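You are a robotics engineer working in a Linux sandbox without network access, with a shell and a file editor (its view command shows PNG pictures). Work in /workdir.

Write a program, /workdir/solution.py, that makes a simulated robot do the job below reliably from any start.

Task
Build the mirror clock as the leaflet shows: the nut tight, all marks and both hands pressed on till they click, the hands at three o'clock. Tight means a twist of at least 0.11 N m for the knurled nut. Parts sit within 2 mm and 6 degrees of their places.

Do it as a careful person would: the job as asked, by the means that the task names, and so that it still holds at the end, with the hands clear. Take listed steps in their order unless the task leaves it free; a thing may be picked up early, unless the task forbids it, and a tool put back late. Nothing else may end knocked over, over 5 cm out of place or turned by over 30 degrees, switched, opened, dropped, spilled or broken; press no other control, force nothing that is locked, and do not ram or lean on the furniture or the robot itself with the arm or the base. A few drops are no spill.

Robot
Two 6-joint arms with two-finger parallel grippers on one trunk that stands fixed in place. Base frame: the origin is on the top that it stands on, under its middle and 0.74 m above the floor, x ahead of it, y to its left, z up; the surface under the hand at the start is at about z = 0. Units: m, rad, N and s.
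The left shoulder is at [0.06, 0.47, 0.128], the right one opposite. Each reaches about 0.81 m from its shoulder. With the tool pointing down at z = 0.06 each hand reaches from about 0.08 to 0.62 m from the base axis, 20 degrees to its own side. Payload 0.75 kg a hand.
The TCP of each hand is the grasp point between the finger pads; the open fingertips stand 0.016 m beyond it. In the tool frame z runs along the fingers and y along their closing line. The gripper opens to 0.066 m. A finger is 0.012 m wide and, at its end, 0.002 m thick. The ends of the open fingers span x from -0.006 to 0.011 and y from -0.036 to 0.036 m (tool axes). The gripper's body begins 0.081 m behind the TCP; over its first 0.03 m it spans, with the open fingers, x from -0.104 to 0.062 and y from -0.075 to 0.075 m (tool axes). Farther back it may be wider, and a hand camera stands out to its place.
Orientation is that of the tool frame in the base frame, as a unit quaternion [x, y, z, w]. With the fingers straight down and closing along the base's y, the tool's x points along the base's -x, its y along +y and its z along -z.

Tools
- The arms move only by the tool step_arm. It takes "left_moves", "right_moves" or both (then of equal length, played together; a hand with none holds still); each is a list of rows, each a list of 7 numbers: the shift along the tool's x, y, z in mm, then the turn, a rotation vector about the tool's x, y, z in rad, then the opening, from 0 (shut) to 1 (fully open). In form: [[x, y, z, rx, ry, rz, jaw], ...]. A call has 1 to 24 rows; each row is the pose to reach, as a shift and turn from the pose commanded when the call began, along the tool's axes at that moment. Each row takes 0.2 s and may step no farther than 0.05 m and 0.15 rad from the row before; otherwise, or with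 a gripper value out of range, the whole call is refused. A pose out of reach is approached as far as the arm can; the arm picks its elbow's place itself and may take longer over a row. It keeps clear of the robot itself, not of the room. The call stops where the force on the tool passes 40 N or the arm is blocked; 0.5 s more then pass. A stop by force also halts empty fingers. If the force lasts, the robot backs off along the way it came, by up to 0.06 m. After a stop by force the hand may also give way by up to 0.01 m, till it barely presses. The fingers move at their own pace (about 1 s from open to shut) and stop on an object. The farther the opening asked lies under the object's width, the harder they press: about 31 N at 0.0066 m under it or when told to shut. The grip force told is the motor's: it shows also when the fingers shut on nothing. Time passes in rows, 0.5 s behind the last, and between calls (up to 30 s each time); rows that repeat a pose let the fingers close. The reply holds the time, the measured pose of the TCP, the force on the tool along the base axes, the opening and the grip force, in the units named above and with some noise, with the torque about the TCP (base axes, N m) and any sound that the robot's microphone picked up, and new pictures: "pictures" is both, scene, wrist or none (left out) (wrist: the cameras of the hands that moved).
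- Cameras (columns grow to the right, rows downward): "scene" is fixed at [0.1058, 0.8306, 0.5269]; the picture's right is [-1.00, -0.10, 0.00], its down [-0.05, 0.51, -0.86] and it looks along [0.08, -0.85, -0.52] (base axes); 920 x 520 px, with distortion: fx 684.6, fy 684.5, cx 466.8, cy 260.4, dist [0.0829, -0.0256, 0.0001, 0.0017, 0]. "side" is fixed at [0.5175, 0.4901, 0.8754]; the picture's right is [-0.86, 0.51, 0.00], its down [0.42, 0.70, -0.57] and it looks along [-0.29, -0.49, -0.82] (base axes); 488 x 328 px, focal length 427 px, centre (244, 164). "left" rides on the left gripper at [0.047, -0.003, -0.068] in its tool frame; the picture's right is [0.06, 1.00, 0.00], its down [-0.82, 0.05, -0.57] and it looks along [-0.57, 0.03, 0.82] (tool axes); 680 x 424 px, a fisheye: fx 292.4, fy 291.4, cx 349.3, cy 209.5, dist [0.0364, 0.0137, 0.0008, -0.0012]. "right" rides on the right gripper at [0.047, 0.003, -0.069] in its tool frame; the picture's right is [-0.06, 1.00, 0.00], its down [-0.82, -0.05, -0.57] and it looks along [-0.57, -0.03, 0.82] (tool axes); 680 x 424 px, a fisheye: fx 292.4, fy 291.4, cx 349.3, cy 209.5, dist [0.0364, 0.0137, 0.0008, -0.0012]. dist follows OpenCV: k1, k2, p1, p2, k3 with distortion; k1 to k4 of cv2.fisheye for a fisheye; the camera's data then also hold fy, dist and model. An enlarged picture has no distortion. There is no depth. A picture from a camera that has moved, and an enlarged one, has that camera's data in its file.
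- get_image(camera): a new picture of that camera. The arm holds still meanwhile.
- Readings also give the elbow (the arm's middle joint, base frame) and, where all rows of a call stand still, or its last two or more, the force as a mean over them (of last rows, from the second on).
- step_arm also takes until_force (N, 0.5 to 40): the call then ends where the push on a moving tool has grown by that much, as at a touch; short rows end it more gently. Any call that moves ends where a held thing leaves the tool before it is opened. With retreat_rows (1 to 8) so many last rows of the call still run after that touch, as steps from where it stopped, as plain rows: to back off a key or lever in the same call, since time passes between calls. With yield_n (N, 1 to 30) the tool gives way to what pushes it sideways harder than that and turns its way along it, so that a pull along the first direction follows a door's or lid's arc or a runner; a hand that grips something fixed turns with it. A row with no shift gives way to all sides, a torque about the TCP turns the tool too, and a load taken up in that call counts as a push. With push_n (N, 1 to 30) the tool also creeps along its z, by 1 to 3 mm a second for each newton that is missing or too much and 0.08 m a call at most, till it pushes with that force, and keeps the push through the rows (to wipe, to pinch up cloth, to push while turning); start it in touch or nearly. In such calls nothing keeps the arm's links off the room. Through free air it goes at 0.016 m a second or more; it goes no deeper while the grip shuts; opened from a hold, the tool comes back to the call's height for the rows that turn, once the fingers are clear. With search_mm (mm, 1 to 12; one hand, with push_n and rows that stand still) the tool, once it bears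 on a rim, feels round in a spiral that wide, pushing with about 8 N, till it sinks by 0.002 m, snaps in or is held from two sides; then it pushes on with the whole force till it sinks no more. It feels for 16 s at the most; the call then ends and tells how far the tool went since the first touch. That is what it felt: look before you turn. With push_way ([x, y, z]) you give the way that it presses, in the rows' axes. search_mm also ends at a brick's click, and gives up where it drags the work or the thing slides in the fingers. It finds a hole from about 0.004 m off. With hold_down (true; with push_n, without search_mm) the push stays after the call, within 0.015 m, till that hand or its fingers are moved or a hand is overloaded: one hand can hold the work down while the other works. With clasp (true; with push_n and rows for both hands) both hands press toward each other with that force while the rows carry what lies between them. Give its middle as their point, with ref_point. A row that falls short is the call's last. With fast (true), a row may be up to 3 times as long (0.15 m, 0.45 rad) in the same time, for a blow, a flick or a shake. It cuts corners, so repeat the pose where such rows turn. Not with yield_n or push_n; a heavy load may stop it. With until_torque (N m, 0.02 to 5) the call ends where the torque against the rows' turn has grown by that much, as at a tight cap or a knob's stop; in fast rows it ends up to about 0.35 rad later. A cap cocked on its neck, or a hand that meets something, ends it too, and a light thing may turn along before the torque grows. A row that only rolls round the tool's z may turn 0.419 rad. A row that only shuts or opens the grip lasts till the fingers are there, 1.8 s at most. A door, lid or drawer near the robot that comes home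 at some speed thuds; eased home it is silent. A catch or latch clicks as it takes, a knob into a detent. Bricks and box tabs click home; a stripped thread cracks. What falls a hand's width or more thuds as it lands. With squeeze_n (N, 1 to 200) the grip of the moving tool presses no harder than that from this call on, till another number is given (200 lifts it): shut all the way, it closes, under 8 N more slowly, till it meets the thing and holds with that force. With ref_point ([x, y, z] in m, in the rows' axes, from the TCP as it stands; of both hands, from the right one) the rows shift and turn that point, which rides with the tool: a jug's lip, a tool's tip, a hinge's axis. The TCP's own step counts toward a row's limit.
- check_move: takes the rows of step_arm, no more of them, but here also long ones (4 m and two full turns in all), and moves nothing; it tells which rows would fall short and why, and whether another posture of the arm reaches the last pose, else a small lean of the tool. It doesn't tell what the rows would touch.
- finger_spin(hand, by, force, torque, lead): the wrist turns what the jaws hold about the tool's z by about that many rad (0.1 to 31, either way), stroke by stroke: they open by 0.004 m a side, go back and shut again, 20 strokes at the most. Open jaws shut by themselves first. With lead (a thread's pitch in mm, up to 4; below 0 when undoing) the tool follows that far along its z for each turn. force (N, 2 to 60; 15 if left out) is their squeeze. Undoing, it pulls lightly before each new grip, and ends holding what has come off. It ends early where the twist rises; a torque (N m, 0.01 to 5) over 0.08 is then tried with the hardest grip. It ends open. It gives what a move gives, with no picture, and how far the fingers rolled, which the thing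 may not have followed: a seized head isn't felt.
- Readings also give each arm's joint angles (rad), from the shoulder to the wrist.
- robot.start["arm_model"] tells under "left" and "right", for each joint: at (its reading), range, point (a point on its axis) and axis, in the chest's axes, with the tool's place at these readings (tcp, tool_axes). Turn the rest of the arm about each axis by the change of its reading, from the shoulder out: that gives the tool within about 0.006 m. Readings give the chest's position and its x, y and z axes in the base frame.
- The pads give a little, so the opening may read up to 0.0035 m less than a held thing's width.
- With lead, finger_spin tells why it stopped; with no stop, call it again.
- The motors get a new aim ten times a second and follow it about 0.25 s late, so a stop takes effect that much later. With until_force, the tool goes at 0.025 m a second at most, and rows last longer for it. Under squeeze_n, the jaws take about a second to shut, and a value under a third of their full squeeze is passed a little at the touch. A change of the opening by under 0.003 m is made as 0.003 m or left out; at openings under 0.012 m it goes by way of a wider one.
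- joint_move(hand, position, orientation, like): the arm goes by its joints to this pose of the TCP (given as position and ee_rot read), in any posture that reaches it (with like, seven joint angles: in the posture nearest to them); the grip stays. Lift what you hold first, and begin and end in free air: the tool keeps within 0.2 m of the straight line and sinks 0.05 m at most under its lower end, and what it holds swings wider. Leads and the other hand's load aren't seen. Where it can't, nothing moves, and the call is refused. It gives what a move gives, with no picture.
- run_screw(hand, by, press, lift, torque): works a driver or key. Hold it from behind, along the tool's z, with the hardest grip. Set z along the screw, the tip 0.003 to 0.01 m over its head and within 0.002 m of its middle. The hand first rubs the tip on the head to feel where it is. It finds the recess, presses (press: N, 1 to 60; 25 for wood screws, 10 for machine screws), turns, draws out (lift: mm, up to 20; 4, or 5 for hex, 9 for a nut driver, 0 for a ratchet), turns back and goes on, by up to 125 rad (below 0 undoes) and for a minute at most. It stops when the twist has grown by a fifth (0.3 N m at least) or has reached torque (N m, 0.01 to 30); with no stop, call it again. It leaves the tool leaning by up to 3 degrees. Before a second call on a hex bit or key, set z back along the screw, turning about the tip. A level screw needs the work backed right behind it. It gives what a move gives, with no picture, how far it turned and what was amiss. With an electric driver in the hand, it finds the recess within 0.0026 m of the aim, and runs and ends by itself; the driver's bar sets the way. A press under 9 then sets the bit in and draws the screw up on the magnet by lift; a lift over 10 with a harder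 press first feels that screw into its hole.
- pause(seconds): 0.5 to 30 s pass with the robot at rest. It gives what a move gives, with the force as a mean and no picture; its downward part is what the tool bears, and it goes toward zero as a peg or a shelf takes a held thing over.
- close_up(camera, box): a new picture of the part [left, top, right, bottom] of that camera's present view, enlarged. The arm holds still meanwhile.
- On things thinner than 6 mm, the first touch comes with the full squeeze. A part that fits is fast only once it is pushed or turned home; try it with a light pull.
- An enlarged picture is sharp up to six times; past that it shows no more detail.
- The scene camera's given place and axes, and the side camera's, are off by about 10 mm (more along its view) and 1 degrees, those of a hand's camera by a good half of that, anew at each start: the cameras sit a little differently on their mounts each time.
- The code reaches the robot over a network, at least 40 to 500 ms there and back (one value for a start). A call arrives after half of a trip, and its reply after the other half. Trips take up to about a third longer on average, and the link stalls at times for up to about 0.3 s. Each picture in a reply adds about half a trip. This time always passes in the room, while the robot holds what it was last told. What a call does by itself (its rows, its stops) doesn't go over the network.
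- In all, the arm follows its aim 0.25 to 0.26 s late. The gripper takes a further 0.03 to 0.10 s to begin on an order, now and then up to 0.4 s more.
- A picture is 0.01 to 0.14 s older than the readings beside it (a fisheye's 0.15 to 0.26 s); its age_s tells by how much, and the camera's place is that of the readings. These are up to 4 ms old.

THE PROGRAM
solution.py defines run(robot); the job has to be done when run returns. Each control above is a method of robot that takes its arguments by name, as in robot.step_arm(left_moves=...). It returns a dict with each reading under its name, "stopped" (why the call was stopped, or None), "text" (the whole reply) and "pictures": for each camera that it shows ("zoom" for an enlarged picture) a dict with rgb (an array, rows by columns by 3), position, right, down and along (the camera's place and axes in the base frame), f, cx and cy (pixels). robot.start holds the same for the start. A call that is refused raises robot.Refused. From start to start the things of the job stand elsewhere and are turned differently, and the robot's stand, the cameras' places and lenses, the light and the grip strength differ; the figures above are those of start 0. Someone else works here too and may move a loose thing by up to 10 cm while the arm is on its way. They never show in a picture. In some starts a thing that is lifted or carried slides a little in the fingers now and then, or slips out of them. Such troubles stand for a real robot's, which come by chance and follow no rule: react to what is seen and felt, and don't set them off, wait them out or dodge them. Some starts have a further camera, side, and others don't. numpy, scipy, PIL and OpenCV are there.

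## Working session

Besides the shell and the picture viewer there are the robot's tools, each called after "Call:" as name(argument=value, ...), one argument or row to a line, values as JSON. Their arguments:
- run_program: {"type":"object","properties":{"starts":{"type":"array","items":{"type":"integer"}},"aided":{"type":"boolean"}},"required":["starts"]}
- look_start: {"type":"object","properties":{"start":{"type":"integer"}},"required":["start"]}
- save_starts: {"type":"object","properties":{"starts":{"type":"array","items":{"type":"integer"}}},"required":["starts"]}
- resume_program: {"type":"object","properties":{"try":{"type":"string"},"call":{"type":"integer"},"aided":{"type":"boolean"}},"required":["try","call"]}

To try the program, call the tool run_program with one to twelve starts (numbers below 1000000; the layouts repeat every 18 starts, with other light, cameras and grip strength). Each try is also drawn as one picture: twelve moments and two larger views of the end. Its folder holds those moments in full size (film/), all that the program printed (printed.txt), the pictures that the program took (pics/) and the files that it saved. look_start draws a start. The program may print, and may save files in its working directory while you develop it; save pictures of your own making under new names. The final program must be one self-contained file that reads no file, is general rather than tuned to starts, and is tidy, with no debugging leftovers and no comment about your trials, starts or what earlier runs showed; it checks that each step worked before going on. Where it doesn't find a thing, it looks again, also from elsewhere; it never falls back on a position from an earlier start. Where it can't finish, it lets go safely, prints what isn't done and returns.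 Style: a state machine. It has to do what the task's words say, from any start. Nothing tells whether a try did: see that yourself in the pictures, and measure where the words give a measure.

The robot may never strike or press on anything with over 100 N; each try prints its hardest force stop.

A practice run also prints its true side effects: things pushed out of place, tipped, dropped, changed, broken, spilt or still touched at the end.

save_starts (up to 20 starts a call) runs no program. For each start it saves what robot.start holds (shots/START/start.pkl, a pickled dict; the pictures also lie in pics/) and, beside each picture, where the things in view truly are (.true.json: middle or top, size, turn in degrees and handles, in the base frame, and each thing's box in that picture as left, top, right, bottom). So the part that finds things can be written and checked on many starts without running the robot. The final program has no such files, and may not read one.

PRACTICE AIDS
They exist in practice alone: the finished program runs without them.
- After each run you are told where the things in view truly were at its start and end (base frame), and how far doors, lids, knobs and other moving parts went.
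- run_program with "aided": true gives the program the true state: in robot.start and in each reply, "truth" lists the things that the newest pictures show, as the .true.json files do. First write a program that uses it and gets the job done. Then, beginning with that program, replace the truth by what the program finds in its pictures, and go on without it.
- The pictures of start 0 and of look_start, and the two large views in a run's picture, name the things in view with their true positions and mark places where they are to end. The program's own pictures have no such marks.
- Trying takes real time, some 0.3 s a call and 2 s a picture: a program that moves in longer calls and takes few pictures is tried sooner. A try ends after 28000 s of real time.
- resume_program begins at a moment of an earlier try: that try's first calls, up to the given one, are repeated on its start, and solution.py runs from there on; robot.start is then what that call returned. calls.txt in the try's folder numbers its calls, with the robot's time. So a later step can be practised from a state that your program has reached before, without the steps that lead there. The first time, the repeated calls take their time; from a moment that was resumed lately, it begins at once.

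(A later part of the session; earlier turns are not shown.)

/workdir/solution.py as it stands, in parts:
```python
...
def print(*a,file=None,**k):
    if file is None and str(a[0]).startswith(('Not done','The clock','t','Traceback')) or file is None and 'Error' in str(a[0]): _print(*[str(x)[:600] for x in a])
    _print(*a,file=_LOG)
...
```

```bash
cd /workdir && cat src/a_geometry.py src/h_job.py
```

```text
import re
from collections import Counter
from contextlib import contextmanager, suppress

import cv2
import numpy as np
from scipy.ndimage import gaussian_filter
from scipy.spatial.transform import Rotation

# ---------------------------------------------------------------- geometry

UP = np.array([0.0, 0.0, 1.0])
DOWN = np.diag([-1.0, 1.0, -1.0])
SMALL = np.repeat([0.001, 0.01], 3)  # a twist's natural units


def rot(vector):
    return cv2.Rodrigues(np.asarray(vector, float).reshape(3, 1))[0]


def rotvec(matrix):
    return Rotation.from_matrix(matrix).as_rotvec()


def rot_x(a):
    return rot([a, 0, 0])


def rot_y(a):
    return rot([0, a, 0])


def rot_z(a):
    return rot([0, 0, a])


def norm(v):
    return float(np.linalg.norm(v))


def unit(v):
    v = np.asarray(v, float)
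    return v / np.maximum(np.linalg.norm(v, axis=-1, keepdims=True), 1e-12)


def wrap(angle, period=2 * np.pi):
    return (angle + period / 2) % period - period / 2


def pose(R=np.eye(3), p=(0, 0, 0)):
    T = np.eye(4)
    T[:3, :3], T[:3, 3] = R, p
    return T


def inv(T):
    return np.linalg.inv(T)


def lifted(T, height):
    return pose(p=height * UP) @ T


def near(a, b, distance, angle):
    return norm(a[:3, 3] - b[:3, 3]) < distance and norm(rotvec(a[:3, :3].T @ b[:3, :3])) < angle


def apply(T, points):
    return np.asarray(points, float) @ T[:3, :3].T + T[:3, 3]


def twist(x):
    """The pose made of a shift x[:3] and a rotation vector x[3:]."""
    return pose(rot(x[3:6]), x[:3])


def untwist(T):
    return np.r_[T[:3, 3], rotvec(T[:3, :3])]


def turn_between(a, b):
    """The least rotation that takes direction a to direction b."""
    a, b = unit(a), unit(b)
    axis = np.cross(a, b)
    if norm(axis) < 1e-9:
        return np.eye(3) if a @ b > 0 else rot(np.pi * unit(np.cross(a, [0.6, 0.8, 0.01])))
    return rot(unit(axis) * np.arctan2(norm(axis), a @ b))


def tilt_of(T):
    return float(np.arccos(np.clip(T[2, 2], -1, 1)))


def yaw_of(T):
    R = turn_between(T[:3, 2], UP) @ T[:3, :3]
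    return float(np.arctan2(R[1, 0], R[0, 0]))


def ring(radius, z, count, phase=0.0):
    a = phase + np.arange(count) * 2 * np.pi / count
    return np.c_[radius * np.cos(a), radius * np.sin(a), np.full(count, z)]


def lattice(xs, ys, zs):
    return np.stack(np.meshgrid(xs, ys, zs), -1).reshape(-1, 3)


def fit(misses, leash, x, rounds=4):
    """Robust least squares. Misses count less as they grow past 1; the leash counts in full.

    Both are functions of x, whose entries should be of the order of 1. Gives x, the misses and x's covariance.
    """
    x = np.array(x, float)
    steps = 1e-4 * np.eye(len(x))
    for _ in range(rounds):
        r, s = misses(x), leash(x)
        J = np.array([misses(x + d) - r for d in steps]).T / 1e-4
        K = np.array([leash(x + d) - s for d in steps]).T / 1e-4
        step = np.zeros(len(x))
        for k in range(4):
            left = r + J @ step
            width = max(1.0, 1.5 * float(np.median(np.abs(left)))) if len(r) else 1.0
            w = 1 / (width ** 2 + left ** 2)
            H = J.T @ (w[:, None] * J) + K.T @ K + 1e-9 * np.eye(len(x))
            step = -np.linalg.solve(H, J.T @ (w * r) + K.T @ s)
        x += step
        if np.abs(step).max() < 2e-3:
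            break
    return x, misses(x), np.linalg.inv(H)


def sample(image, pixels):
    """The image's values between pixels."""
    u = np.clip(pixels[..., 0], 0, image.shape[1] - 1.001)
    v = np.clip(pixels[..., 1], 0, image.shape[0] - 1.001)
    x, y = u.astype(int), v.astype(int)
    a, b = u - x, v - y
    if image.ndim == 3:
        a, b = a[..., None], b[..., None]
    return ((image[y, x] * (1 - a) + image[y, x + 1] * a) * (1 - b)
            + (image[y + 1, x] * (1 - a) + image[y + 1, x + 1] * a) * b)


class Picture:
    """A picture with its lens. `read` is the camera's pose as the robot reads it; `whole` is what it was enlarged from."""

    def __init__(self, data, whole=None):
        self.whole = whole or self
        self.rgb = np.ascontiguousarray(data['rgb'])
        self.height, self.width = self.rgb.shape[:2]
        self.f = np.array([data['f'], data.get('fy', data['f'])], float)
        self.c = np.array([data['cx'], data['cy']], float)
        self.fisheye = data.get('model') == 'fisheye'
        self.dist = np.asarray(data.get('dist', np.zeros(5)), float)
        u, _, vt = np.linalg.svd(np.c_[data['right'], data['down'], data['along']])
        self.read = pose(u @ vt, data['position'])

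    def project(self, points):
        """Pixels of points given in the camera's frame."""
        p = np.asarray(points, float)
        k = self.dist
        if self.fisheye:
            r = np.maximum(np.hypot(p[..., 0], p[..., 1]), 1e-12)
            t = np.minimum(np.arctan2(r, p[..., 2]), 1.7)
            s = t * t
            xy = p[..., :2] * (t * (1 + s * (k[0] + s * (k[1] + s * (k[2] + s * k[3])))) / r)[..., None]
        else:
            xy = p[..., :2] / np.maximum(p[..., 2:], 1e-4)
            if k.any():
                x, y = xy[..., 0], xy[..., 1]
                s = np.minimum(x * x + y * y, 1.5)
                g = 1 + s * (k[0] + s * (k[1] + s * k[4]))
                xy = np.stack([x * g + 2 * k[2] * x * y + k[3] * (s + 2 * x * x),
                               y * g + 2 * k[3] * x * y + k[2] * (s + 2 * y * y)], -1)
        return xy * self.f + self.c

    def rays(self, pixels):
        """Unit rays, in the camera's frame, through pixels."""
        xy = (np.asarray(pixels, float).reshape(-1, 2) - self.c) / self.f
        k = self.dist
        if self.fisheye:
            d = np.maximum(np.hypot(xy[:, 0], xy[:, 1]), 1e-12)
            t = d.copy()
            for _ in range(8):
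                s = t * t
                t = d / (1 + s * (k[0] + s * (k[1] + s * (k[2] + s * k[3]))))
            return np.c_[xy * (np.sin(t) / d)[:, None], np.cos(t)]
        if k.any():
            xy = cv2.undistortPoints(xy[:, None], np.eye(3), k)[:, 0]
        return unit(np.c_[xy, np.ones(len(xy))])

    def inside(self, pixels, margin=0.0):
        u, v = pixels[..., 0], pixels[..., 1]
        ok = (u >= margin) & (v >= margin) & (u <= self.width - 1 - margin) & (v <= self.height - 1 - margin)
        if self.fisheye:
            ok &= np.hypot(u - self.c[0], v - self.c[1]) < 1.16 * self.f[0] - margin
        return ok

    def on_plane(self, camera, pixels, z):
        """Where the rays through pixels meet the level z, for a camera at that pose."""
        d = self.rays(pixels) @ camera[:3, :3].T
        return camera[:3, 3] + d * ((z - camera[2, 3]) / np.minimum(d[:, 2], -1e-3))[:, None]


# ---------------------------------------------------------------- the job

SPINDLE_TOP = 0.038
FORCES = (4, 9, 14, 18, 22, 25, 28)  # N, the steps in which a part is pressed home
SNUG, TIGHT = 0.07, 0.16  # N m; the latter has a margin over the 0.11 asked
NEAR_SEAT = 0.0016  # from this height on, the nut may meet its seat in a stroke
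WOUND_BACK = 2.6  # rad, the hand's heading where a stroke on the nut begins
ASKEW, ALLOWED = np.radians([2.5, 6])  # how far off a part may point before it is pressed home, and after
SURVEYS = (((-1.3, 0.38, -0.5), (-1.0, 0.3, 0), (-0.75, 0.22, 0.5), (-0.5, 0.22, -0.5)),  # bearing, span, heading of the left hand
           ((-1.0, 0.3, -0.5), (-1.0, 0.22, -0.5), (-1.0, 0.22, 0.5), (-0.75, 0.3, 0)),
           ((-1.3, 0.22, -0.5), (-1.0, 0.22, 0), (-0.75, 0.3, 0.5), (-0.75, 0.3, -0.5)))
PATIENCE = {'choose': 60, 'look': 40, 'survey': 5, 'screw': 8}  # tries of a state for one part; 12 for the others


class Seat:
    """Where a part belongs, in the dial frame. It comes free `entry` above that, and is let go within `engaged` of it."""

    def __init__(self, kind, place, entry, engaged, hour=None):
        self.kind, self.place, self.entry, self.engaged = kind, place, entry, engaged
        self.name = kind.name + (f' at {hour}' if hour else '')
        self.clicks = kind.is_mark or kind.is_hand

    def skew(self, part):
        """By how much a part, with this pose relative to the seat, points the wrong way."""
        return min(abs(wrap(yaw_of(part @ turn))) for turn in self.kind.turns)


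def leaflet():
    """The seats in the leaflet's order."""
    seats = [Seat(kind, socket_pose(hour) @ pose(rot_z(np.pi / 4), -0.005 * UP), 0.005, 0.0025, hour)
             for kind, hours in ((RED, (12, 3, 6, 9)), (YELLOW, (1, 5, 7, 11)), (GREEN, (2, 4, 8, 10))) for hour in hours]
    return seats + [Seat(kind, pose(rot_z(yaw), z * UP), SPINDLE_TOP - z, engaged) for kind, yaw, z, engaged in (
        (ROSETTE, 0, 0, 0.002), (NUT, 0, 0.010, 0.006), (HOUR_HAND, -np.pi / 2, 0.021, 0.003), (MINUTE_HAND, 0, 0.0315, 0.003))]


def solids(kind, T):
    return [(points, points[:, 2].max()) for points in (apply(T, solid) for solid in kind.solids)]


class Thing:
    """A loose part: at first only a blob that may be of several kinds, and with a pose once it is recognised."""

    def __init__(self, blob):
        self.colour, self.shunned, self.doubts, self.sightings = blob.colour, [], 0, 1
        self.glimpse(blob)

    def glimpse(self, blob):
        self.kinds, self.place, self.outline, self.distance = blob.kinds, blob.place, blob.outline, blob.distance
        self.pose = None

    def know(self, kind, T):
        self.kinds, self.place, self.outline, self.pose = [kind], apply(T, kind.centre), apply(T, kind.corners), T

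    def shapes(self):
        return [(self.outline, self.place[2] + 0.01)] if self.pose is None else solids(self.kinds[0], self.pose)


class Job:
    """The state machine. Each state is a method that does one step and returns the next state."""

    def __init__(self, robot):
        self.robot = robot
        self.arms = [Arm(robot, side) for side in ('left', 'right')]
        self.todo, self.done, self.things, self.faults = leaflet(), [], [], []
        self.dial = self.leaflet_at = None
        self.seat = self.thing = self.held = self.grip_width = self.goal = None
        self.calibrated = self.dial_seen = self.delivered = self.tightened = False
        self.tries = Counter()  # of each state, since the last part was seated

    def run(self):
        state = self.calibrate
        while state:
            self.tries[state.__name__] += 1
            try:
                state = state()
            except Exception as trouble:
                print(f'{self.seat.name if self.seat else "start"}, {state.__name__}: {trouble}')
                state = None if state == self.give_up else self.recover
            if state not in (None, self.give_up) and self.tries[state.__name__] >= PATIENCE.get(state.__name__, 12):
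                state = self.give_up
        left = [seat.name for seat in self.todo] + self.faults
        print('Not done: ' + ', '.join(left) if left else 'The clock is built.')

    # ------------------------------------------------------------ getting about

    def relief(self, without=None):
        shapes = [(ring(0.055, 0, 16), 0.09), (np.r_[ring(0.025, 0, 12), ring(0.025, 0, 12) - [0.1, 0, 0]], TALL)]
        for arm in self.arms:
            shapes += [(ring(radius, 0, 24) + arm.chain.shoulder, top) for radius, top in ((0.1, 0.01), (0.072, 0.07), (0.055, TALL))]
        if self.dial is not None:
            shapes += [(lattice([0.2 + 0.44 * z, 0.5], [-0.23, 0.23], [0]) + self.leaflet_at, z + 0.04) for z in np.arange(0, 0.3, 0.04)]
            shapes += [(ring(radius, 0, 48) + self.dial[:3, 3], self.dial[2, 3] + top)
                       for radius, top in ((DIAL_RADIUS, 0), (0.004, SPINDLE_TOP))]
        for seat in self.done:
            shapes += solids(seat.kind, self.dial @ seat.place)
        for thing in self.things:
            shapes += thing.shapes() if thing is not without else []
        return Relief(shapes)

    def points(self, opening):
        """Points on the gripper and on what it holds, in the hand frame."""
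        if self.held is None:
            return hand_points(max(opening, self.arm.width))
        return np.r_[hand_points(self.arm.width), apply(self.held, self.seat.kind.cloud)]

    def travel(self, goal, opening=None):
        arm = self.arm
        arm.sync()
        arm.go(goal, opening, via=plan_path(arm, self.relief(), goal, self.points(opening or 0)))
        if not near(arm.hand, goal, 0.015, 0.12):
            arm.command, arm.synced = arm.read, False
            raise Trouble(f'the {arm.side} arm did not get there')

    def post(self, bearing, span, z, heading=0.0, lean=0.0):
        """A hand pose given from the working arm's shoulder."""
        turn = pose(rot_z(bearing), self.arm.chain.shoulder * [1, 1, 0])
        return turn @ pose(rot_z(heading) @ rot_y(lean), [span, 0, z])

    def over_dial(self, back, aside, z, heading=0.0, lean=0.0):
        """A hand pose given from the dial's middle, as seen from the working arm's shoulder."""
        chain, middle = self.arm.chain, self.dial[:3, 3]
        span = min(chain.span(middle) - back, 0.51)
        return self.post(chain.bearing(middle) + aside / span, span, z, heading, lean)

    def on_dial(self, place):
        return norm((place - self.dial[:3, 3])[:2]) < DIAL_RADIUS and place[2] > 0.025

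    def park(self):
        place = self.post(0.0, 0.25, 0.17)
        if not near(self.arm.hand, place, 0.03, 0.3):
            self.travel(place)

    def use(self, arm):
        if arm is not self.arm:
            self.park()
            self.arm = arm

    def nearest_arm(self, point):
        return min(self.arms, key=lambda arm: arm.chain.span(point))

    def lift_clear(self):
        """Lifts the hand straight up till it, and what it holds, is clear of all below."""
        arm = self.arm
        rise = self.relief().rise(apply(arm.hand, self.points(0)), Relief.TIGHT)[0]
        arm.rise(float(np.clip(rise + 0.012, 0.02, 0.07)), 0.012)

    def holding(self):
        return self.held is not None and abs(self.arm.width - self.grip_width + 0.0012) < 0.003

    def let_go(self):
        arm = self.arm
        if arm.synced or self.holding():
            with suppress(Trouble):
                arm.bear(arm.hand, 0)
        self.held = None
        arm.grip(arm.width + SPARE)

    # ------------------------------------------------------------ seeing

    def dial_in(self, picture):
        """The dial's pose in the camera's frame and its covariance, or None."""
        to_camera = inv(self.arm.camera(picture))
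        seen = None if self.dial is None else fit_dial(picture, to_camera @ self.dial)
        if seen is None:
            rough = spot_dial(picture, inv(to_camera))
            seen = None if rough is None else fit_dial(picture, to_camera @ rough)
        return seen

    def see_dial(self):
        picture = self.arm.photo()
        seen = self.dial_in(picture)
        self.dial_seen = seen is not None
        if not self.dial_seen:
            raise Trouble('the dial is not in sight')
        self.dial = self.arm.camera(picture) @ seen[0]
< truncated lines 381-584 >
...een."""
        arm, thing, kind = self.arm, self.thing, self.seat.kind
        for again in (True, False):
            grasp, self.grip_width, _ = plan_grasp(arm, self.relief(thing), kind, thing.pose, self.dial @ self.seat.place,
                                                   thing.shunned)
            if grasp is None:
                raise Trouble('the part is out of reach')
            if not again or near(arm.hand, grasp @ VIEW, 0.02, 0.35):
                break
            self.travel(grasp @ VIEW, FULL_OPENING)
            part, score = self.measure(kind, [thing.pose], lambda shift, turn: np.r_[shift / 0.003, turn / [0.01, 0.01, 0.05]])
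            if score < 0.5:
                return False
            thing.know(kind, part)
        thing.shunned.append(grasp)
        held = inv(grasp) @ thing.pose
        above = grasp @ pose(p=[0, 0, 0.016])
        arm.go(above, self.grip_width + SPARE, via=[grasp @ pose(p=[0, 0, 0.035])], shift=0.015)
        arm.settle(grasp @ pose(p=[0, 0, 0.011]), 0.0015, 0.002)
        arm.correct(arm.miss(grasp), True)
        if arm.miss(grasp)[2] < -0.0055:
            raise Trouble('the fingers do not get down round the part')
        arm.settle(grasp, 0.002, 0.0012, 2)
        if arm.miss(grasp)[2] < -0.002:
            arm.bear(arm.hand, 0)
        arm.grip(0)
        held[[0, 2], 3] += (apply(inv(arm.hand), apply(thing.pose, kind.middle)) - apply(held, kind.middle))[[0, 2]]
        self.held = held
        if not self.holding():
            raise Trouble('the fingers did not close on the part')
        return True

    def pick(self):
        if not self.take():
            return self.look
        self.things = [other for other in self.things if norm(other.place - self.thing.place) > 0.012]
        self.lift_clear()
        return self.carry

    def carry(self):
        """Brings the part over its seat and measures both there, till the plan no longer changes."""
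        arm = self.arm
        for rounds in range(4):
            self.goal = plan_seating(arm, self.relief(), self.seat.kind, self.dial @ self.seat.place, self.held, 6 if rounds else 0.1)
            if self.goal is None or self.held[2, 2] < 0.9:
                return self.set_down
            hover = lifted(self.goal, self.seat.entry + 0.011 * (1 + self.tries['find_dial'] % 3))
            if rounds and near(arm.hand, hover, 0.007, 0.1):
                return self.insert
            self.travel(hover)
            self.inspect()
        raise Trouble('the part does not come to rest over its seat')

    def set_down(self):
        """Sets the part on the dial's face, to take it anew in a better way or with the other arm."""
        arm, kind = self.arm, self.seat.kind
        next_arm = self.nearest_arm((self.dial @ self.seat.place)[:3, 3])
        for rounds in range(2):
            spot = plan_spot(arm, self.relief(), kind, self.held, self.dial, next_arm)
            if rounds == 0 or not near(arm.hand, lifted(spot, 0.012), 0.007, 0.1):
                self.travel(lifted(spot, 0.012))
            if rounds == 0:
                with suppress(Trouble):
                    self.inspect()
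            if not self.holding():
                raise Trouble('the part is no longer in the hand')
        arm.settle(lifted(spot, 0.004), 0.003, 0.0015, 2)
        for _ in range(5):
            height = arm.hand[2, 3]
            arm.bear(spot, 2.5)
            if arm.hand[2, 3] > height - 0.0005 and arm.miss(spot)[2] > -0.002:
                break
        self.thing.know(kind, arm.hand @ self.held)
        self.thing.shunned, self.thing.doubts = [], -1
        self.let_go()
        arm.go(arm.hand @ pose(p=[0, 0, 0.03]), shift=0.012)
        self.things.append(self.thing)
        return self.choose

    def height(self):
        return self.arm.hand[2, 3] - self.goal[2, 3]

    def work_down(self):
        """Lowers the held part to where it is engaged, and wiggles it where it catches. Tells whether it got there."""
        arm, catches, caught = self.arm, 0, False
        while self.height() > self.seat.engaged and not arm.clicked:
            before = self.height()
            if caught or before < self.seat.engaged + 0.005 or before > self.seat.entry - 0.001:
                arm.bear(self.goal, 3)
            else:
                arm.correct(arm.miss(lifted(self.goal, before - 0.005)), True)
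            caught = self.height() > max(before - 0.0008, self.seat.engaged) and not arm.clicked
            if caught:
                catches += 1
                if catches > 5:
                    return False
                arm.bear(self.goal, 1)
                if not arm.clicked:
                    arm.wiggle(0.0009 * catches ** 0.75)
        return True

    def push(self, forces):
        """Bears down harder and harder till it clicks."""
        for force in forces:
            if not self.arm.clicked:
                self.arm.bear(self.goal, force)

    def true_up(self):
        """Tells whether the held part is seen to be on the spindle; if so, turns it to the way that it should point."""
        self.inspect()
        place = self.dial @ self.seat.place
        self.goal, off = place @ inv(self.held), apply(inv(place) @ self.arm.hand, self.held[:3, 3])
        if off[2] + 2 * norm(off[:2]) > self.seat.entry:
            return False
        self.arm.bear(self.goal, 2, rows=5)
        return True

    def leave(self):
        """Leaves the held part on its seat."""
        self.let_go()
        self.delivered = True
        self.arm.go(lifted(self.goal, self.height() + self.seat.kind.height + 0.002), shift=0.008)

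    def insert(self):
        """Puts the held part into its socket or onto the spindle, and pushes it home as far as the grip allows."""
        arm, seat = self.arm, self.seat
        arm.clicked = False
        arm.settle(lifted(self.goal, seat.entry + 0.004), 0.001, 0.0015)
        arm.correct(arm.miss(lifted(self.goal, seat.entry - 0.001)), False)
        engaged = self.work_down()
        if seat.kind.is_hand and not arm.clicked:
            with suppress(Trouble):
                engaged = self.true_up()
        if not engaged and (seat.kind.is_hand or self.tries['insert'] % 3):  # other parts may yet drop in when let go
            raise Trouble('the part does not go in')
        self.push((6, 9, 12) if seat.clicks else (3,))
        if not self.holding():
            raise Trouble('the part is no longer in the hand')
        self.leave()
        return self.screw if seat.kind is NUT else self.press if seat.kind.is_mark and not arm.clicked else self.check

    def press(self):
        """Presses on the part's top with the fingertips."""
        arm, kind = self.arm, self.seat.kind
        turn = self.goal[:3, :3]
        corner = turn @ [-0.005 * np.clip(turn[2, 0] / 0.05, -1, 1), 0, 0]
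        top = apply(self.dial @ self.seat.place, kind.height * UP)
        self.goal = pose(turn, top - corner)
        self.travel(lifted(self.goal, 0.012))
        arm.grip(0.011 if kind.is_mark else 0.008 if kind is HOUR_HAND else 0.001)
        arm.settle(lifted(self.goal, 0.006), 0.0012, 0.002)
        arm.correct(arm.miss(lifted(self.goal, 0.001)), False)
        self.push(FORCES)
        arm.bear(self.goal, 0)
        arm.go(lifted(self.goal, 0.012), shift=0.008)
        return self.check

    def nut_grasp(self, heading, offset):
        """The hand pose that takes the seated nut that far from the fingers' middle, toward the axis that they roll about."""
        place = apply(self.dial @ self.seat.place, (NUT.tips + 0.0005) * UP)
        return pose(rot_z(self.arm.chain.bearing(place) + heading), place) @ pose(p=[-offset, 0, 0])

    def wind_back(self, heading, height):
        """Takes the hand over the nut, which is about that high above its seat. Gives the height as seen."""
        arm, hover = self.arm, lifted(self.nut_grasp(heading, 0.001), height + 0.013)
        if norm(arm.miss(hover)[:3]) < 0.015:
            arm.roll(heading - arm.chain.heading(arm.hand), 0.4)
        self.travel(hover, NUT.width + SPARE)
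        nut = self.measure_seated(self.seat, [height, 0.009, 0.001])
        if nut is None:
            raise Trouble('the nut is not seen on the spindle')
        return nut[2, 3]

    def take_nut(self, heading, height):
        """Closes the fingers on the nut. Near its seat it has to sit in their middle, or it rolls out as it gets tight."""
        arm = self.arm
        for _ in range(4):
            self.goal = self.nut_grasp(heading, 0.002 if height > NEAR_SEAT else 0.0005)
            arm.settle(lifted(self.goal, height + 0.005), 0.0015, 0.002)
            arm.settle(lifted(self.goal, height), 0.0012, 0.0013, 3)
            arm.grip(0)
            self.held, self.grip_width = inv(self.goal) @ self.dial @ self.seat.place, NUT.width
            if height > NEAR_SEAT:
                return
            self.inspect()
            if abs(self.held[0, 3]) < 0.002 and self.held[2, 3] > -0.0065:
                return
            self.let_go()
        raise Trouble('the nut does not sit well between the fingers')

    @contextmanager
    def nut_in_hand(self, heading, height):
        """Takes the nut and bears on it; afterwards lets it go whatever happens."""
        try:
            self.take_nut(heading, height)
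            self.work_down()
            self.arm.bear(self.goal, 4)
            yield
        finally:
            self.let_go()
        self.arm.rise(0.012, 0.008)
        self.arm.sync()

    def stroke(self, height, angle):
        """Turns the nut by that much in one call. Tells whether it was found snug on the way."""
        with self.nut_in_hand(-np.sign(angle) * WOUND_BACK, height):
            self.arm.roll(angle, abs(angle) / 23.5, until_torque=SNUG)
            return 'torque' in str(self.arm.stopped)

    def tighten(self, height):
        """Turns the snug nut on in small steps. Gives the greatest torque that it took."""
        friction, torques = np.mean([self.arm.torque_after(-0.05) for _ in range(2)]), [0]
        with self.nut_in_hand(WOUND_BACK, height):
            while len(torques) < 8 and max(torques) < TIGHT + 0.03:
                torques.append(self.arm.torque_after(-0.05) - friction)
        return max(torques)

    def screw(self):
        """Runs the nut down stroke by stroke, slowly near its seat, and tightens it."""
        self.use(self.nearest_arm(self.dial[:3, 3]))
        height, snug = self.seat.engaged, False
        for _ in range(24):
            height = self.wind_back(WOUND_BACK, height)
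            if snug and height < 0.0012:
                torque = self.tighten(height)
                snug, self.tightened = torque > SNUG, torque > TIGHT
                if self.tightened:
                    return self.straighten
            else:
                snug = self.stroke(height, -2 * WOUND_BACK if height > NEAR_SEAT else -2.4)
        raise Trouble('the nut does not get tight')

    def straighten(self):
        """Makes sure that the rosette has not turned with the nut; else undoes the nut a little and turns the rosette back."""
        nut, rosette = self.seat, self.done[-1]
        part = self.look_at_seat(rosette, [0])
        if part is None or rosette.skew(part) < 0.8 * ALLOWED or self.tries['straighten'] > 3:
            self.note_skew(rosette, part)
            return self.tick_off
        self.tightened = False
        for _ in range(6):
            if not self.stroke(self.wind_back(-WOUND_BACK, 0), 2):
                break
        self.thing.know(ROSETTE, self.dial @ rosette.place @ part)
        self.thing.shunned, self.seat = [], self.done.pop()
        try:
            if self.take():
                self.true_up()
        finally:
            self.done.append(rosette)
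            self.seat = nut
            self.let_go()
        self.lift_clear()
        return self.screw

    def note_skew(self, seat, part):
        if part is not None and seat.skew(part) > ALLOWED:
            self.faults.append(f'the {seat.name} is fixed {np.degrees(seat.skew(part)):.0f} degrees off')

    def check(self):
        """Makes sure that the part is seated: by its click or its tightness, and by sight where that is not enough."""
        arm, seat, kind = self.arm, self.seat, self.seat.kind
        if kind.is_mark and arm.clicked:
            return self.tick_off
        if kind is NUT and self.tightened:
            return self.straighten
        part = self.look_at_seat(seat, np.linspace(0, seat.entry, 4))
        if seat.clicks and arm.clicked:
            self.note_skew(seat, part)
            return self.tick_off
        if part is None:
            self.delivered = False
            raise Trouble('the part is not seen on its seat')
        if kind is NUT:
            return self.screw
        straight = kind.is_mark or seat.skew(part) < (ASKEW if kind.is_hand else 0.7 * ALLOWED)
        if straight and part[2, 3] < seat.engaged + 0.001:
            if not seat.clicks:
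                return self.tick_off
            if self.tries['press'] < 2 * self.tries['insert']:
                return self.press
        self.thing.know(kind, self.dial @ seat.place @ part)
        self.thing.shunned = []
        self.things.append(self.thing)
        self.delivered = False
        return self.pick

    def tick_off(self):
        self.todo.remove(self.seat)
        self.done.append(self.seat)
        self.goal, self.delivered, self.arm.clicked = None, False, False
        self.tries.clear()
        return self.choose

    # ------------------------------------------------------------ states: trouble and the end

    def recover(self):
        """Gets the hand clear, and finds out how things stand."""
        arm = self.arm
        if not self.holding():
            if self.held is not None and self.goal is not None and near(arm.hand, self.goal, 0.06, 0.3):
                self.delivered = True
            self.held = None
            arm.grip(arm.width + SPARE)
        place = arm.hand[:3, 3].copy()
        self.lift_clear()
        arm.sync()
        if not self.calibrated:
            return self.calibrate
        if not self.dial_seen:
            return self.find_dial
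        if self.holding():
            return self.set_down if self.tries['carry'] % 3 == 0 else self.carry
        if self.delivered:
            return self.check
        place[2] = 0.014
        self.look_round(place)
        return self.choose

    def find_dial(self):
        """Looks for the dial from higher up, each time from another side."""
        back, aside = ((0.05, 0), (0.05, 0.09), (0.05, -0.09), (0.14, 0))[(self.tries['find_dial'] - 1) % 4]
        self.travel(self.over_dial(back, aside, 0.19))
        self.see_dial()
        return self.recover

    def give_up(self):
        if self.holding():
            self.set_down()
        self.lift_clear()
        self.finish()

    def finish(self):
        self.park()


def run(robot):
    Job(robot).run()
```

```bash
cd /workdir && python3 - <<'E'
import re
p='src/a_geometry.py'
s=open(p).read()
if not s.startswith('"""'):
    s='''"""Builds the mirror clock: twelve marks, the rosette, the nut and both hands, in the leaflet's order.

The hand cameras are first calibrated on the dial. Each part is then found, measured, taken, measured again in the
fingers over its seat, put in and checked by its click, its torque or by sight. `Job`, at the end, is the state machine.
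"""
'''+s
    open(p,'w').write(s)
E
cat src/[a-y]_*.py > solution.py && python3 -m py_compile solution.py && python3 - <<'E'
import ast, re, collections
src=open('/workdir/solution.py').read()
t=ast.parse(src)
defs=collections.Counter(); 
names=collections.Counter(re.findall(r'[A-Za-z_][A-Za-z_0-9]*',src))
for n in ast.walk(t):
    if isinstance(n,(ast.FunctionDef,ast.ClassDef)):
        if names[n.name]<2: print('unused def',n.name)
    if isinstance(n,ast.Name) and isinstance(n.ctx,ast.Store) and names[n.id]<2: print('unused name',n.id,n.lineno)
    if isinstance(n,ast.Attribute) and isinstance(n.ctx,ast.Store):
        loads=[m for m in ast.walk(t) if isinstance(m,ast.Attribute) and m.attr==n.attr and isinstance(m.ctx,ast.Load)]
        if not loads: print('unused attr',n.attr,n.lineno)
    if isinstance(n,(ast.Import,ast.ImportFrom)):
        for a in n.names:
            if names[a.asname or a.name]<2: print('unused import',a.name)
# local unused
for f in ast.walk(t):
    if isinstance(f,ast.FunctionDef):
        st={m.id for m in ast.walk(f) if isinstance(m,ast.Name) and isinstance(m.ctx,ast.Store)}|{a.arg for a in f.args.args}
        ld={m.id for m in ast.walk(f) if isinstance(m,ast.Name) and isinstance(m.ctx,ast.Load)}
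        u=st-ld-{'_','self'}
        if u: print('local unused',f.name,u)
print(max(len(l) for l in src.splitlines()), len(src.splitlines()))
E
grep -n "print(\|open(" solution.py; sed -n 175,385p src/h_job.py
```

```text
local unused fit {'k'}
137 2094
1455:                print(f'{self.seat.name if self.seat else "start"}, {state.__name__}: {trouble}')
1460:        print('Not done: ' + ', '.join(left) if left else 'The clock is built.')
        self.dial_seen = seen is not None
        if not self.dial_seen:
            raise Trouble('the dial is not in sight')
        self.dial = self.arm.camera(picture) @ seen[0]

    def blobs(self, picture):
        """The blobs in a picture that may be loose parts."""
        camera = self.arm.camera(picture)
        taken = [(seat.kind.colour, apply(self.dial @ seat.place, seat.kind.centre)) for seat in self.done]
        taken += [('yellow', apply(self.dial, z * UP)) for z in (0.01, 0.025)]

        def loose(blob):
            ray = unit(blob.place - camera[:3, 3])
            off_trunk = norm(blob.place[:2]) > (0.12 if blob.colour == 'white' else 0.055)
            ahead, aside, _ = blob.place - self.leaflet_at
            off_leaflet = ahead < (0.205 if abs(aside) < 0.23 else 0.25)
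            return (blob.uncut and blob.distance < 0.48 and off_trunk and off_leaflet and blob.place[0] > -0.1
                    and all(colour != blob.colour or norm(np.cross(point - blob.place, ray)) > 0.014 for colour, point in taken))
        return [blob for blob in find_blobs(picture, camera, self.dial) if loose(blob)]

    def glance(self):
        """Takes a picture and notes the parts in it."""
        blobs = self.blobs(self.arm.photo())
        for blob in blobs:
            known = [thing for thing in self.things if thing.colour == blob.colour and norm(thing.place - blob.place) < 0.022]
            if not known:
                self.things.append(Thing(blob))
                continue
            thing = min(known, key=lambda thing: norm(thing.place - blob.place))
            thing.sightings += 1
            if thing.pose is None and thing.kinds and blob.distance < thing.distance:
                thing.glimpse(blob)
        return blobs

    def measure(self, kind, guesses, leash):
        """The part's pose near one of the guesses, from an enlarged picture, and how well the picture bears it out."""
        arm = self.arm
        middle, half = (kind.middle + [0.012, 0, 0], 0.032) if kind.is_hand else (kind.middle, kind.radius + 0.011)
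        picture = arm.zoom(apply(guesses[0], middle), half)
        camera, fitter = arm.camera(picture), Fitter(picture, arm.mount, arm.width)
        best = guesses[0], 0.0
        for guess in guesses:
            def held_by(T):
                T = camera @ T
                return leash(apply(T, kind.middle) - apply(guess, kind.middle), rotvec(T[:3, :3] @ guess[:3, :3].T))
            T, score = fitter.refine(kind, inv(camera) @ guess, held_by, (0.004, 0.002, 0.0012, 0.0007, 0.0004))
            if score > best[1]:
                best = camera @ T, score
            if score > 0.75:
                break
        return best

    def inspect(self):
        """Measures where the dial is and how the part sits in the fingers."""
        arm, kind = self.arm, self.seat.kind
        if not self.holding():
            raise Trouble('the part is no longer in the hand')
        self.see_dial()
        hand = arm.camera(arm.picture) @ inv(arm.mount)
        give = np.array([0.01, 0.0005, 0.003, 0.02, 0.05, 0.3 if kind.is_hand else 0.05])
        slips = [pose(rot_y(turn), [aside, 0, -drop]) for aside, drop, turn in (
            (0, 0, 0), (0, 0.004, 0), (0, 0, 0.3), (0, 0, -0.3), (0.004, 0, 0), (-0.004, 0, 0))]
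        guesses = [hand @ slip @ self.held @ turn for turn in kind.skews for slip in slips]
        part, score = self.measure(kind, guesses, lambda shift, turn: np.r_[shift @ hand[:3, :3], turn @ hand[:3, :3]] / give)
        if score < 0.45:
            raise Trouble('the part is not seen well in the hand')
        self.held = inv(hand) @ part

    def measure_seated(self, seat, heights):
        """A part's pose relative to its seat, where it sits about one of these heights above that; or None."""
        self.see_dial()
        place = self.dial @ seat.place
        give = np.array([0.0001, 0.0001, 0.01, 0.01, 0.01, 1])
        guesses = [lifted(place, height) @ turn for turn in seat.kind.skews for height in heights]
        part, score = self.measure(seat.kind, guesses, lambda shift, turn: np.r_[shift, turn] / give)
        return inv(place) @ part if score > 0.5 else None

    def look_at_seat(self, seat, heights):
        """The same, from as many sides as it takes."""
        seen = (self.measure_seated(seat, heights) for _ in self.views(apply(self.dial @ seat.place, 0.008 * UP)))
        return next((part for part in seen if part is not None), None)

    def views(self, point, wish=lambda rays: 0):
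        """Takes the hand to one view of the point after another, and yields the direction toward the camera in each."""
        arm, used = self.arm, []
        for _ in range(4):
            self.travel(plan_view(arm, self.relief(), point,
                                  lambda rays: wish(rays) + sum(12 * np.exp((rays @ ray - 1) / 0.08) for ray in used)), FULL_OPENING)
            used.append(unit((arm.hand @ arm.mount)[:3, 3] - point))
            yield used[-1]

    # ------------------------------------------------------------ states: finding things

    def calibrate(self):
        """Finds the dial, and from several views of it the true shape of each arm."""
        calibration = Calibration(self.arms)

        def take_in(picture):
            seen = self.dial_in(picture)
            if seen is not None:
                if calibration.dial is None:
                    rough = self.arm.camera(picture) @ seen[0]
                    calibration.begin(pose(rot_z(yaw_of(rough)), [*rough[:2, 3], DIAL_Z]))
                calibration.add(self.arm, picture, *seen)
                self.dial = calibration.dial
                self.leaflet_at = self.dial[:3, 3] * [1, 1, 0]
        for self.arm in self.arms:
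            self.arm.find_mount()
            take_in(self.arm.picture)
        for arm in self.arms[::-1]:
            self.use(arm)
            for bearing in (-1.1, -0.8, -1.4):
                if self.dial is None:
                    self.travel(self.post(bearing * arm.sign, 0.42, 0.22, lean=0.2))
                    take_in(arm.photo())
            if self.dial is None:
                continue
            for view in ((0.06, 0, 0.14), (0.05, 0.04, 0.12, -1.1), (0.14, 0, 0.12, 0, -0.35), (0.05, -0.04, 0.12, 1.1)):
                self.travel(self.over_dial(*view))
                take_in(arm.photo())
        if min(len(views) for views in calibration.views.values()) < 3 or not calibration.agrees():
            raise Trouble('the views of the dial are too few or do not agree')
        self.calibrated = self.dial_seen = True
        return self.survey

    def survey(self):
        """Both arms look over their sides of the table, each time from other places."""
        self.things = []
        for arm in sorted(self.arms, key=lambda arm: arm is not self.arm):
            self.use(arm)
            for bearing, span, heading in SURVEYS[(self.tries['survey'] - 1) % len(SURVEYS)]:
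                self.travel(self.post(bearing * arm.sign, span, 0.2, heading * arm.sign, 0.4), FULL_OPENING)
                self.glance()
        return self.choose

    def choose(self):
        """Takes up the leaflet's next step: a part for it, a seat and an arm."""
        if not self.todo:
            return self.finish
        kind = self.todo[0].kind
        things = ([thing for thing in self.things if kind in thing.kinds]
                  or [thing for thing in self.things if thing.colour == kind.colour and thing.pose is None and not thing.doubts])
        if not things:
            return self.survey
        self.thing = thing = min(things, key=lambda thing: thing.doubts + 2 * (thing.sightings < 2) - self.on_dial(thing.place)
                                 + self.arm.chain.span(thing.place))
        owner = self.nearest_arm(thing.place)
        self.seat = min((seat for seat in self.todo if seat.kind is kind), key=lambda seat: sum(
            arm.chain.span((self.dial @ seat.place)[:3, 3]) ** 8 * (1 if arm is owner else -1) for arm in self.arms))
        part, relief = pose(p=thing.place - kind.centre) if thing.pose is None else thing.pose, self.relief(thing)
        costs = {arm: plan_grasp(arm, relief, kind, part, self.dial @ self.seat.place, thing.shunned)[2] for arm in self.arms}
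        self.use(min(self.arms, key=lambda arm: min(costs[arm], 500) + (arm is not owner) * (3 if thing.pose is None else 0.5)))
        return self.look

    def look(self):
        """Looks closely at the chosen thing, from further sides while it is unclear what it is or which end is up."""
        arm, thing = self.arm, self.thing
        thing.doubts += 1
        best, missed, sighted = (None, None, 0.0), 0, False

        def end_on(rays):
            return 30 * (np.abs(rays @ best[1][:3, 2]) < 0.45) if best[2] > 0.6 and best[0].is_mark else 0

        def at_thing(blobs):
            return sorted((blob for blob in blobs if blob.colour == thing.colour and norm(blob.place - thing.place) < 0.03),
                          key=lambda blob: norm(blob.place - thing.place))
        for ray in self.views(thing.place, end_on):
            blobs = at_thing(self.glance())
            size = max([0.02, *(blob.length for blob in blobs), *(2 * kind.radius for kind in thing.kinds)])
            picture = arm.zoom(thing.place, size / 2 + 0.012 + 0.015 * missed)
            fitter, blobs = Fitter(picture, arm.mount, arm.width), at_thing(self.blobs(picture))[:1] + blobs[:1]
            sighted |= bool(blobs)
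            for blob in blobs + [thing] * (thing.pose is not None):
                levels = self.dial[2, 3] - np.array([0, 0.005]) if self.on_dial(blob.place) else np.array([MAT_Z, 0])
                kind, part, score = recognise(fitter, arm.camera(picture), blob, levels)
                if kind and kind.is_mark and abs(ray @ part[:3, 2]) < 0.3:
                    score = min(score, 0.61)
                if score > best[2]:
                    best = kind, part, score
                if score > 0.6:
                    break
            missed += best[2] < 0.45
            if best[2] > 0.75 or missed >= min(thing.sightings, 2):
                break
        if best[2] > 0.6:
            thing.know(*best[:2])
            return self.pick if best[0] is self.seat.kind else self.choose
        if not sighted:
            self.things.remove(thing)
            if thing.sightings > 1:
                self.look_round(thing.place)
        elif thing.doubts >= 2:
            thing.kinds, thing.pose = [], None
        return self.choose

    def look_round(self, point):
        """Looks for parts near a point from above, from two sides."""
        for side in (1, -1):
            wish = unit(rot_z(self.arm.chain.bearing(point)) @ [-0.3, 0.3 * side, 1])
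            with suppress(Trouble):
                self.travel(plan_view(self.arm, self.relief(), point + 0.06 * UP, lambda rays: 40 * (1 - rays @ wish)), FULL_OPENING)
                self.glance()

    # ------------------------------------------------------------ states: moving a part

    def take(self):
        """Closes the fingers on the chosen thing. Tells whether that still lay where it was seen."""
        arm, thing, kind = self.arm, self.thing, self.seat.kind
        for again in (True, False):
            grasp, self.grip_width, _ = plan_grasp(arm, self.relief(thing), kind, thing.pose, self.dial @ self.seat.place,
```

```bash
cd /workdir && python3 - <<'E'
p='src/a_geometry.py'
s=open(p).read()
s=s.replace("        for k in range(4):\n            left = r","        for _ in range(4):\n            left = r")
open(p,'w').write(s)
E
cat src/[a-y]_*.py > solution.py && python3 -m py_compile solution.py && cp solution.py my/final_024.py && grep -n "devrobot\|devjob\|truth" solution.py
```

```text
(no output)
```

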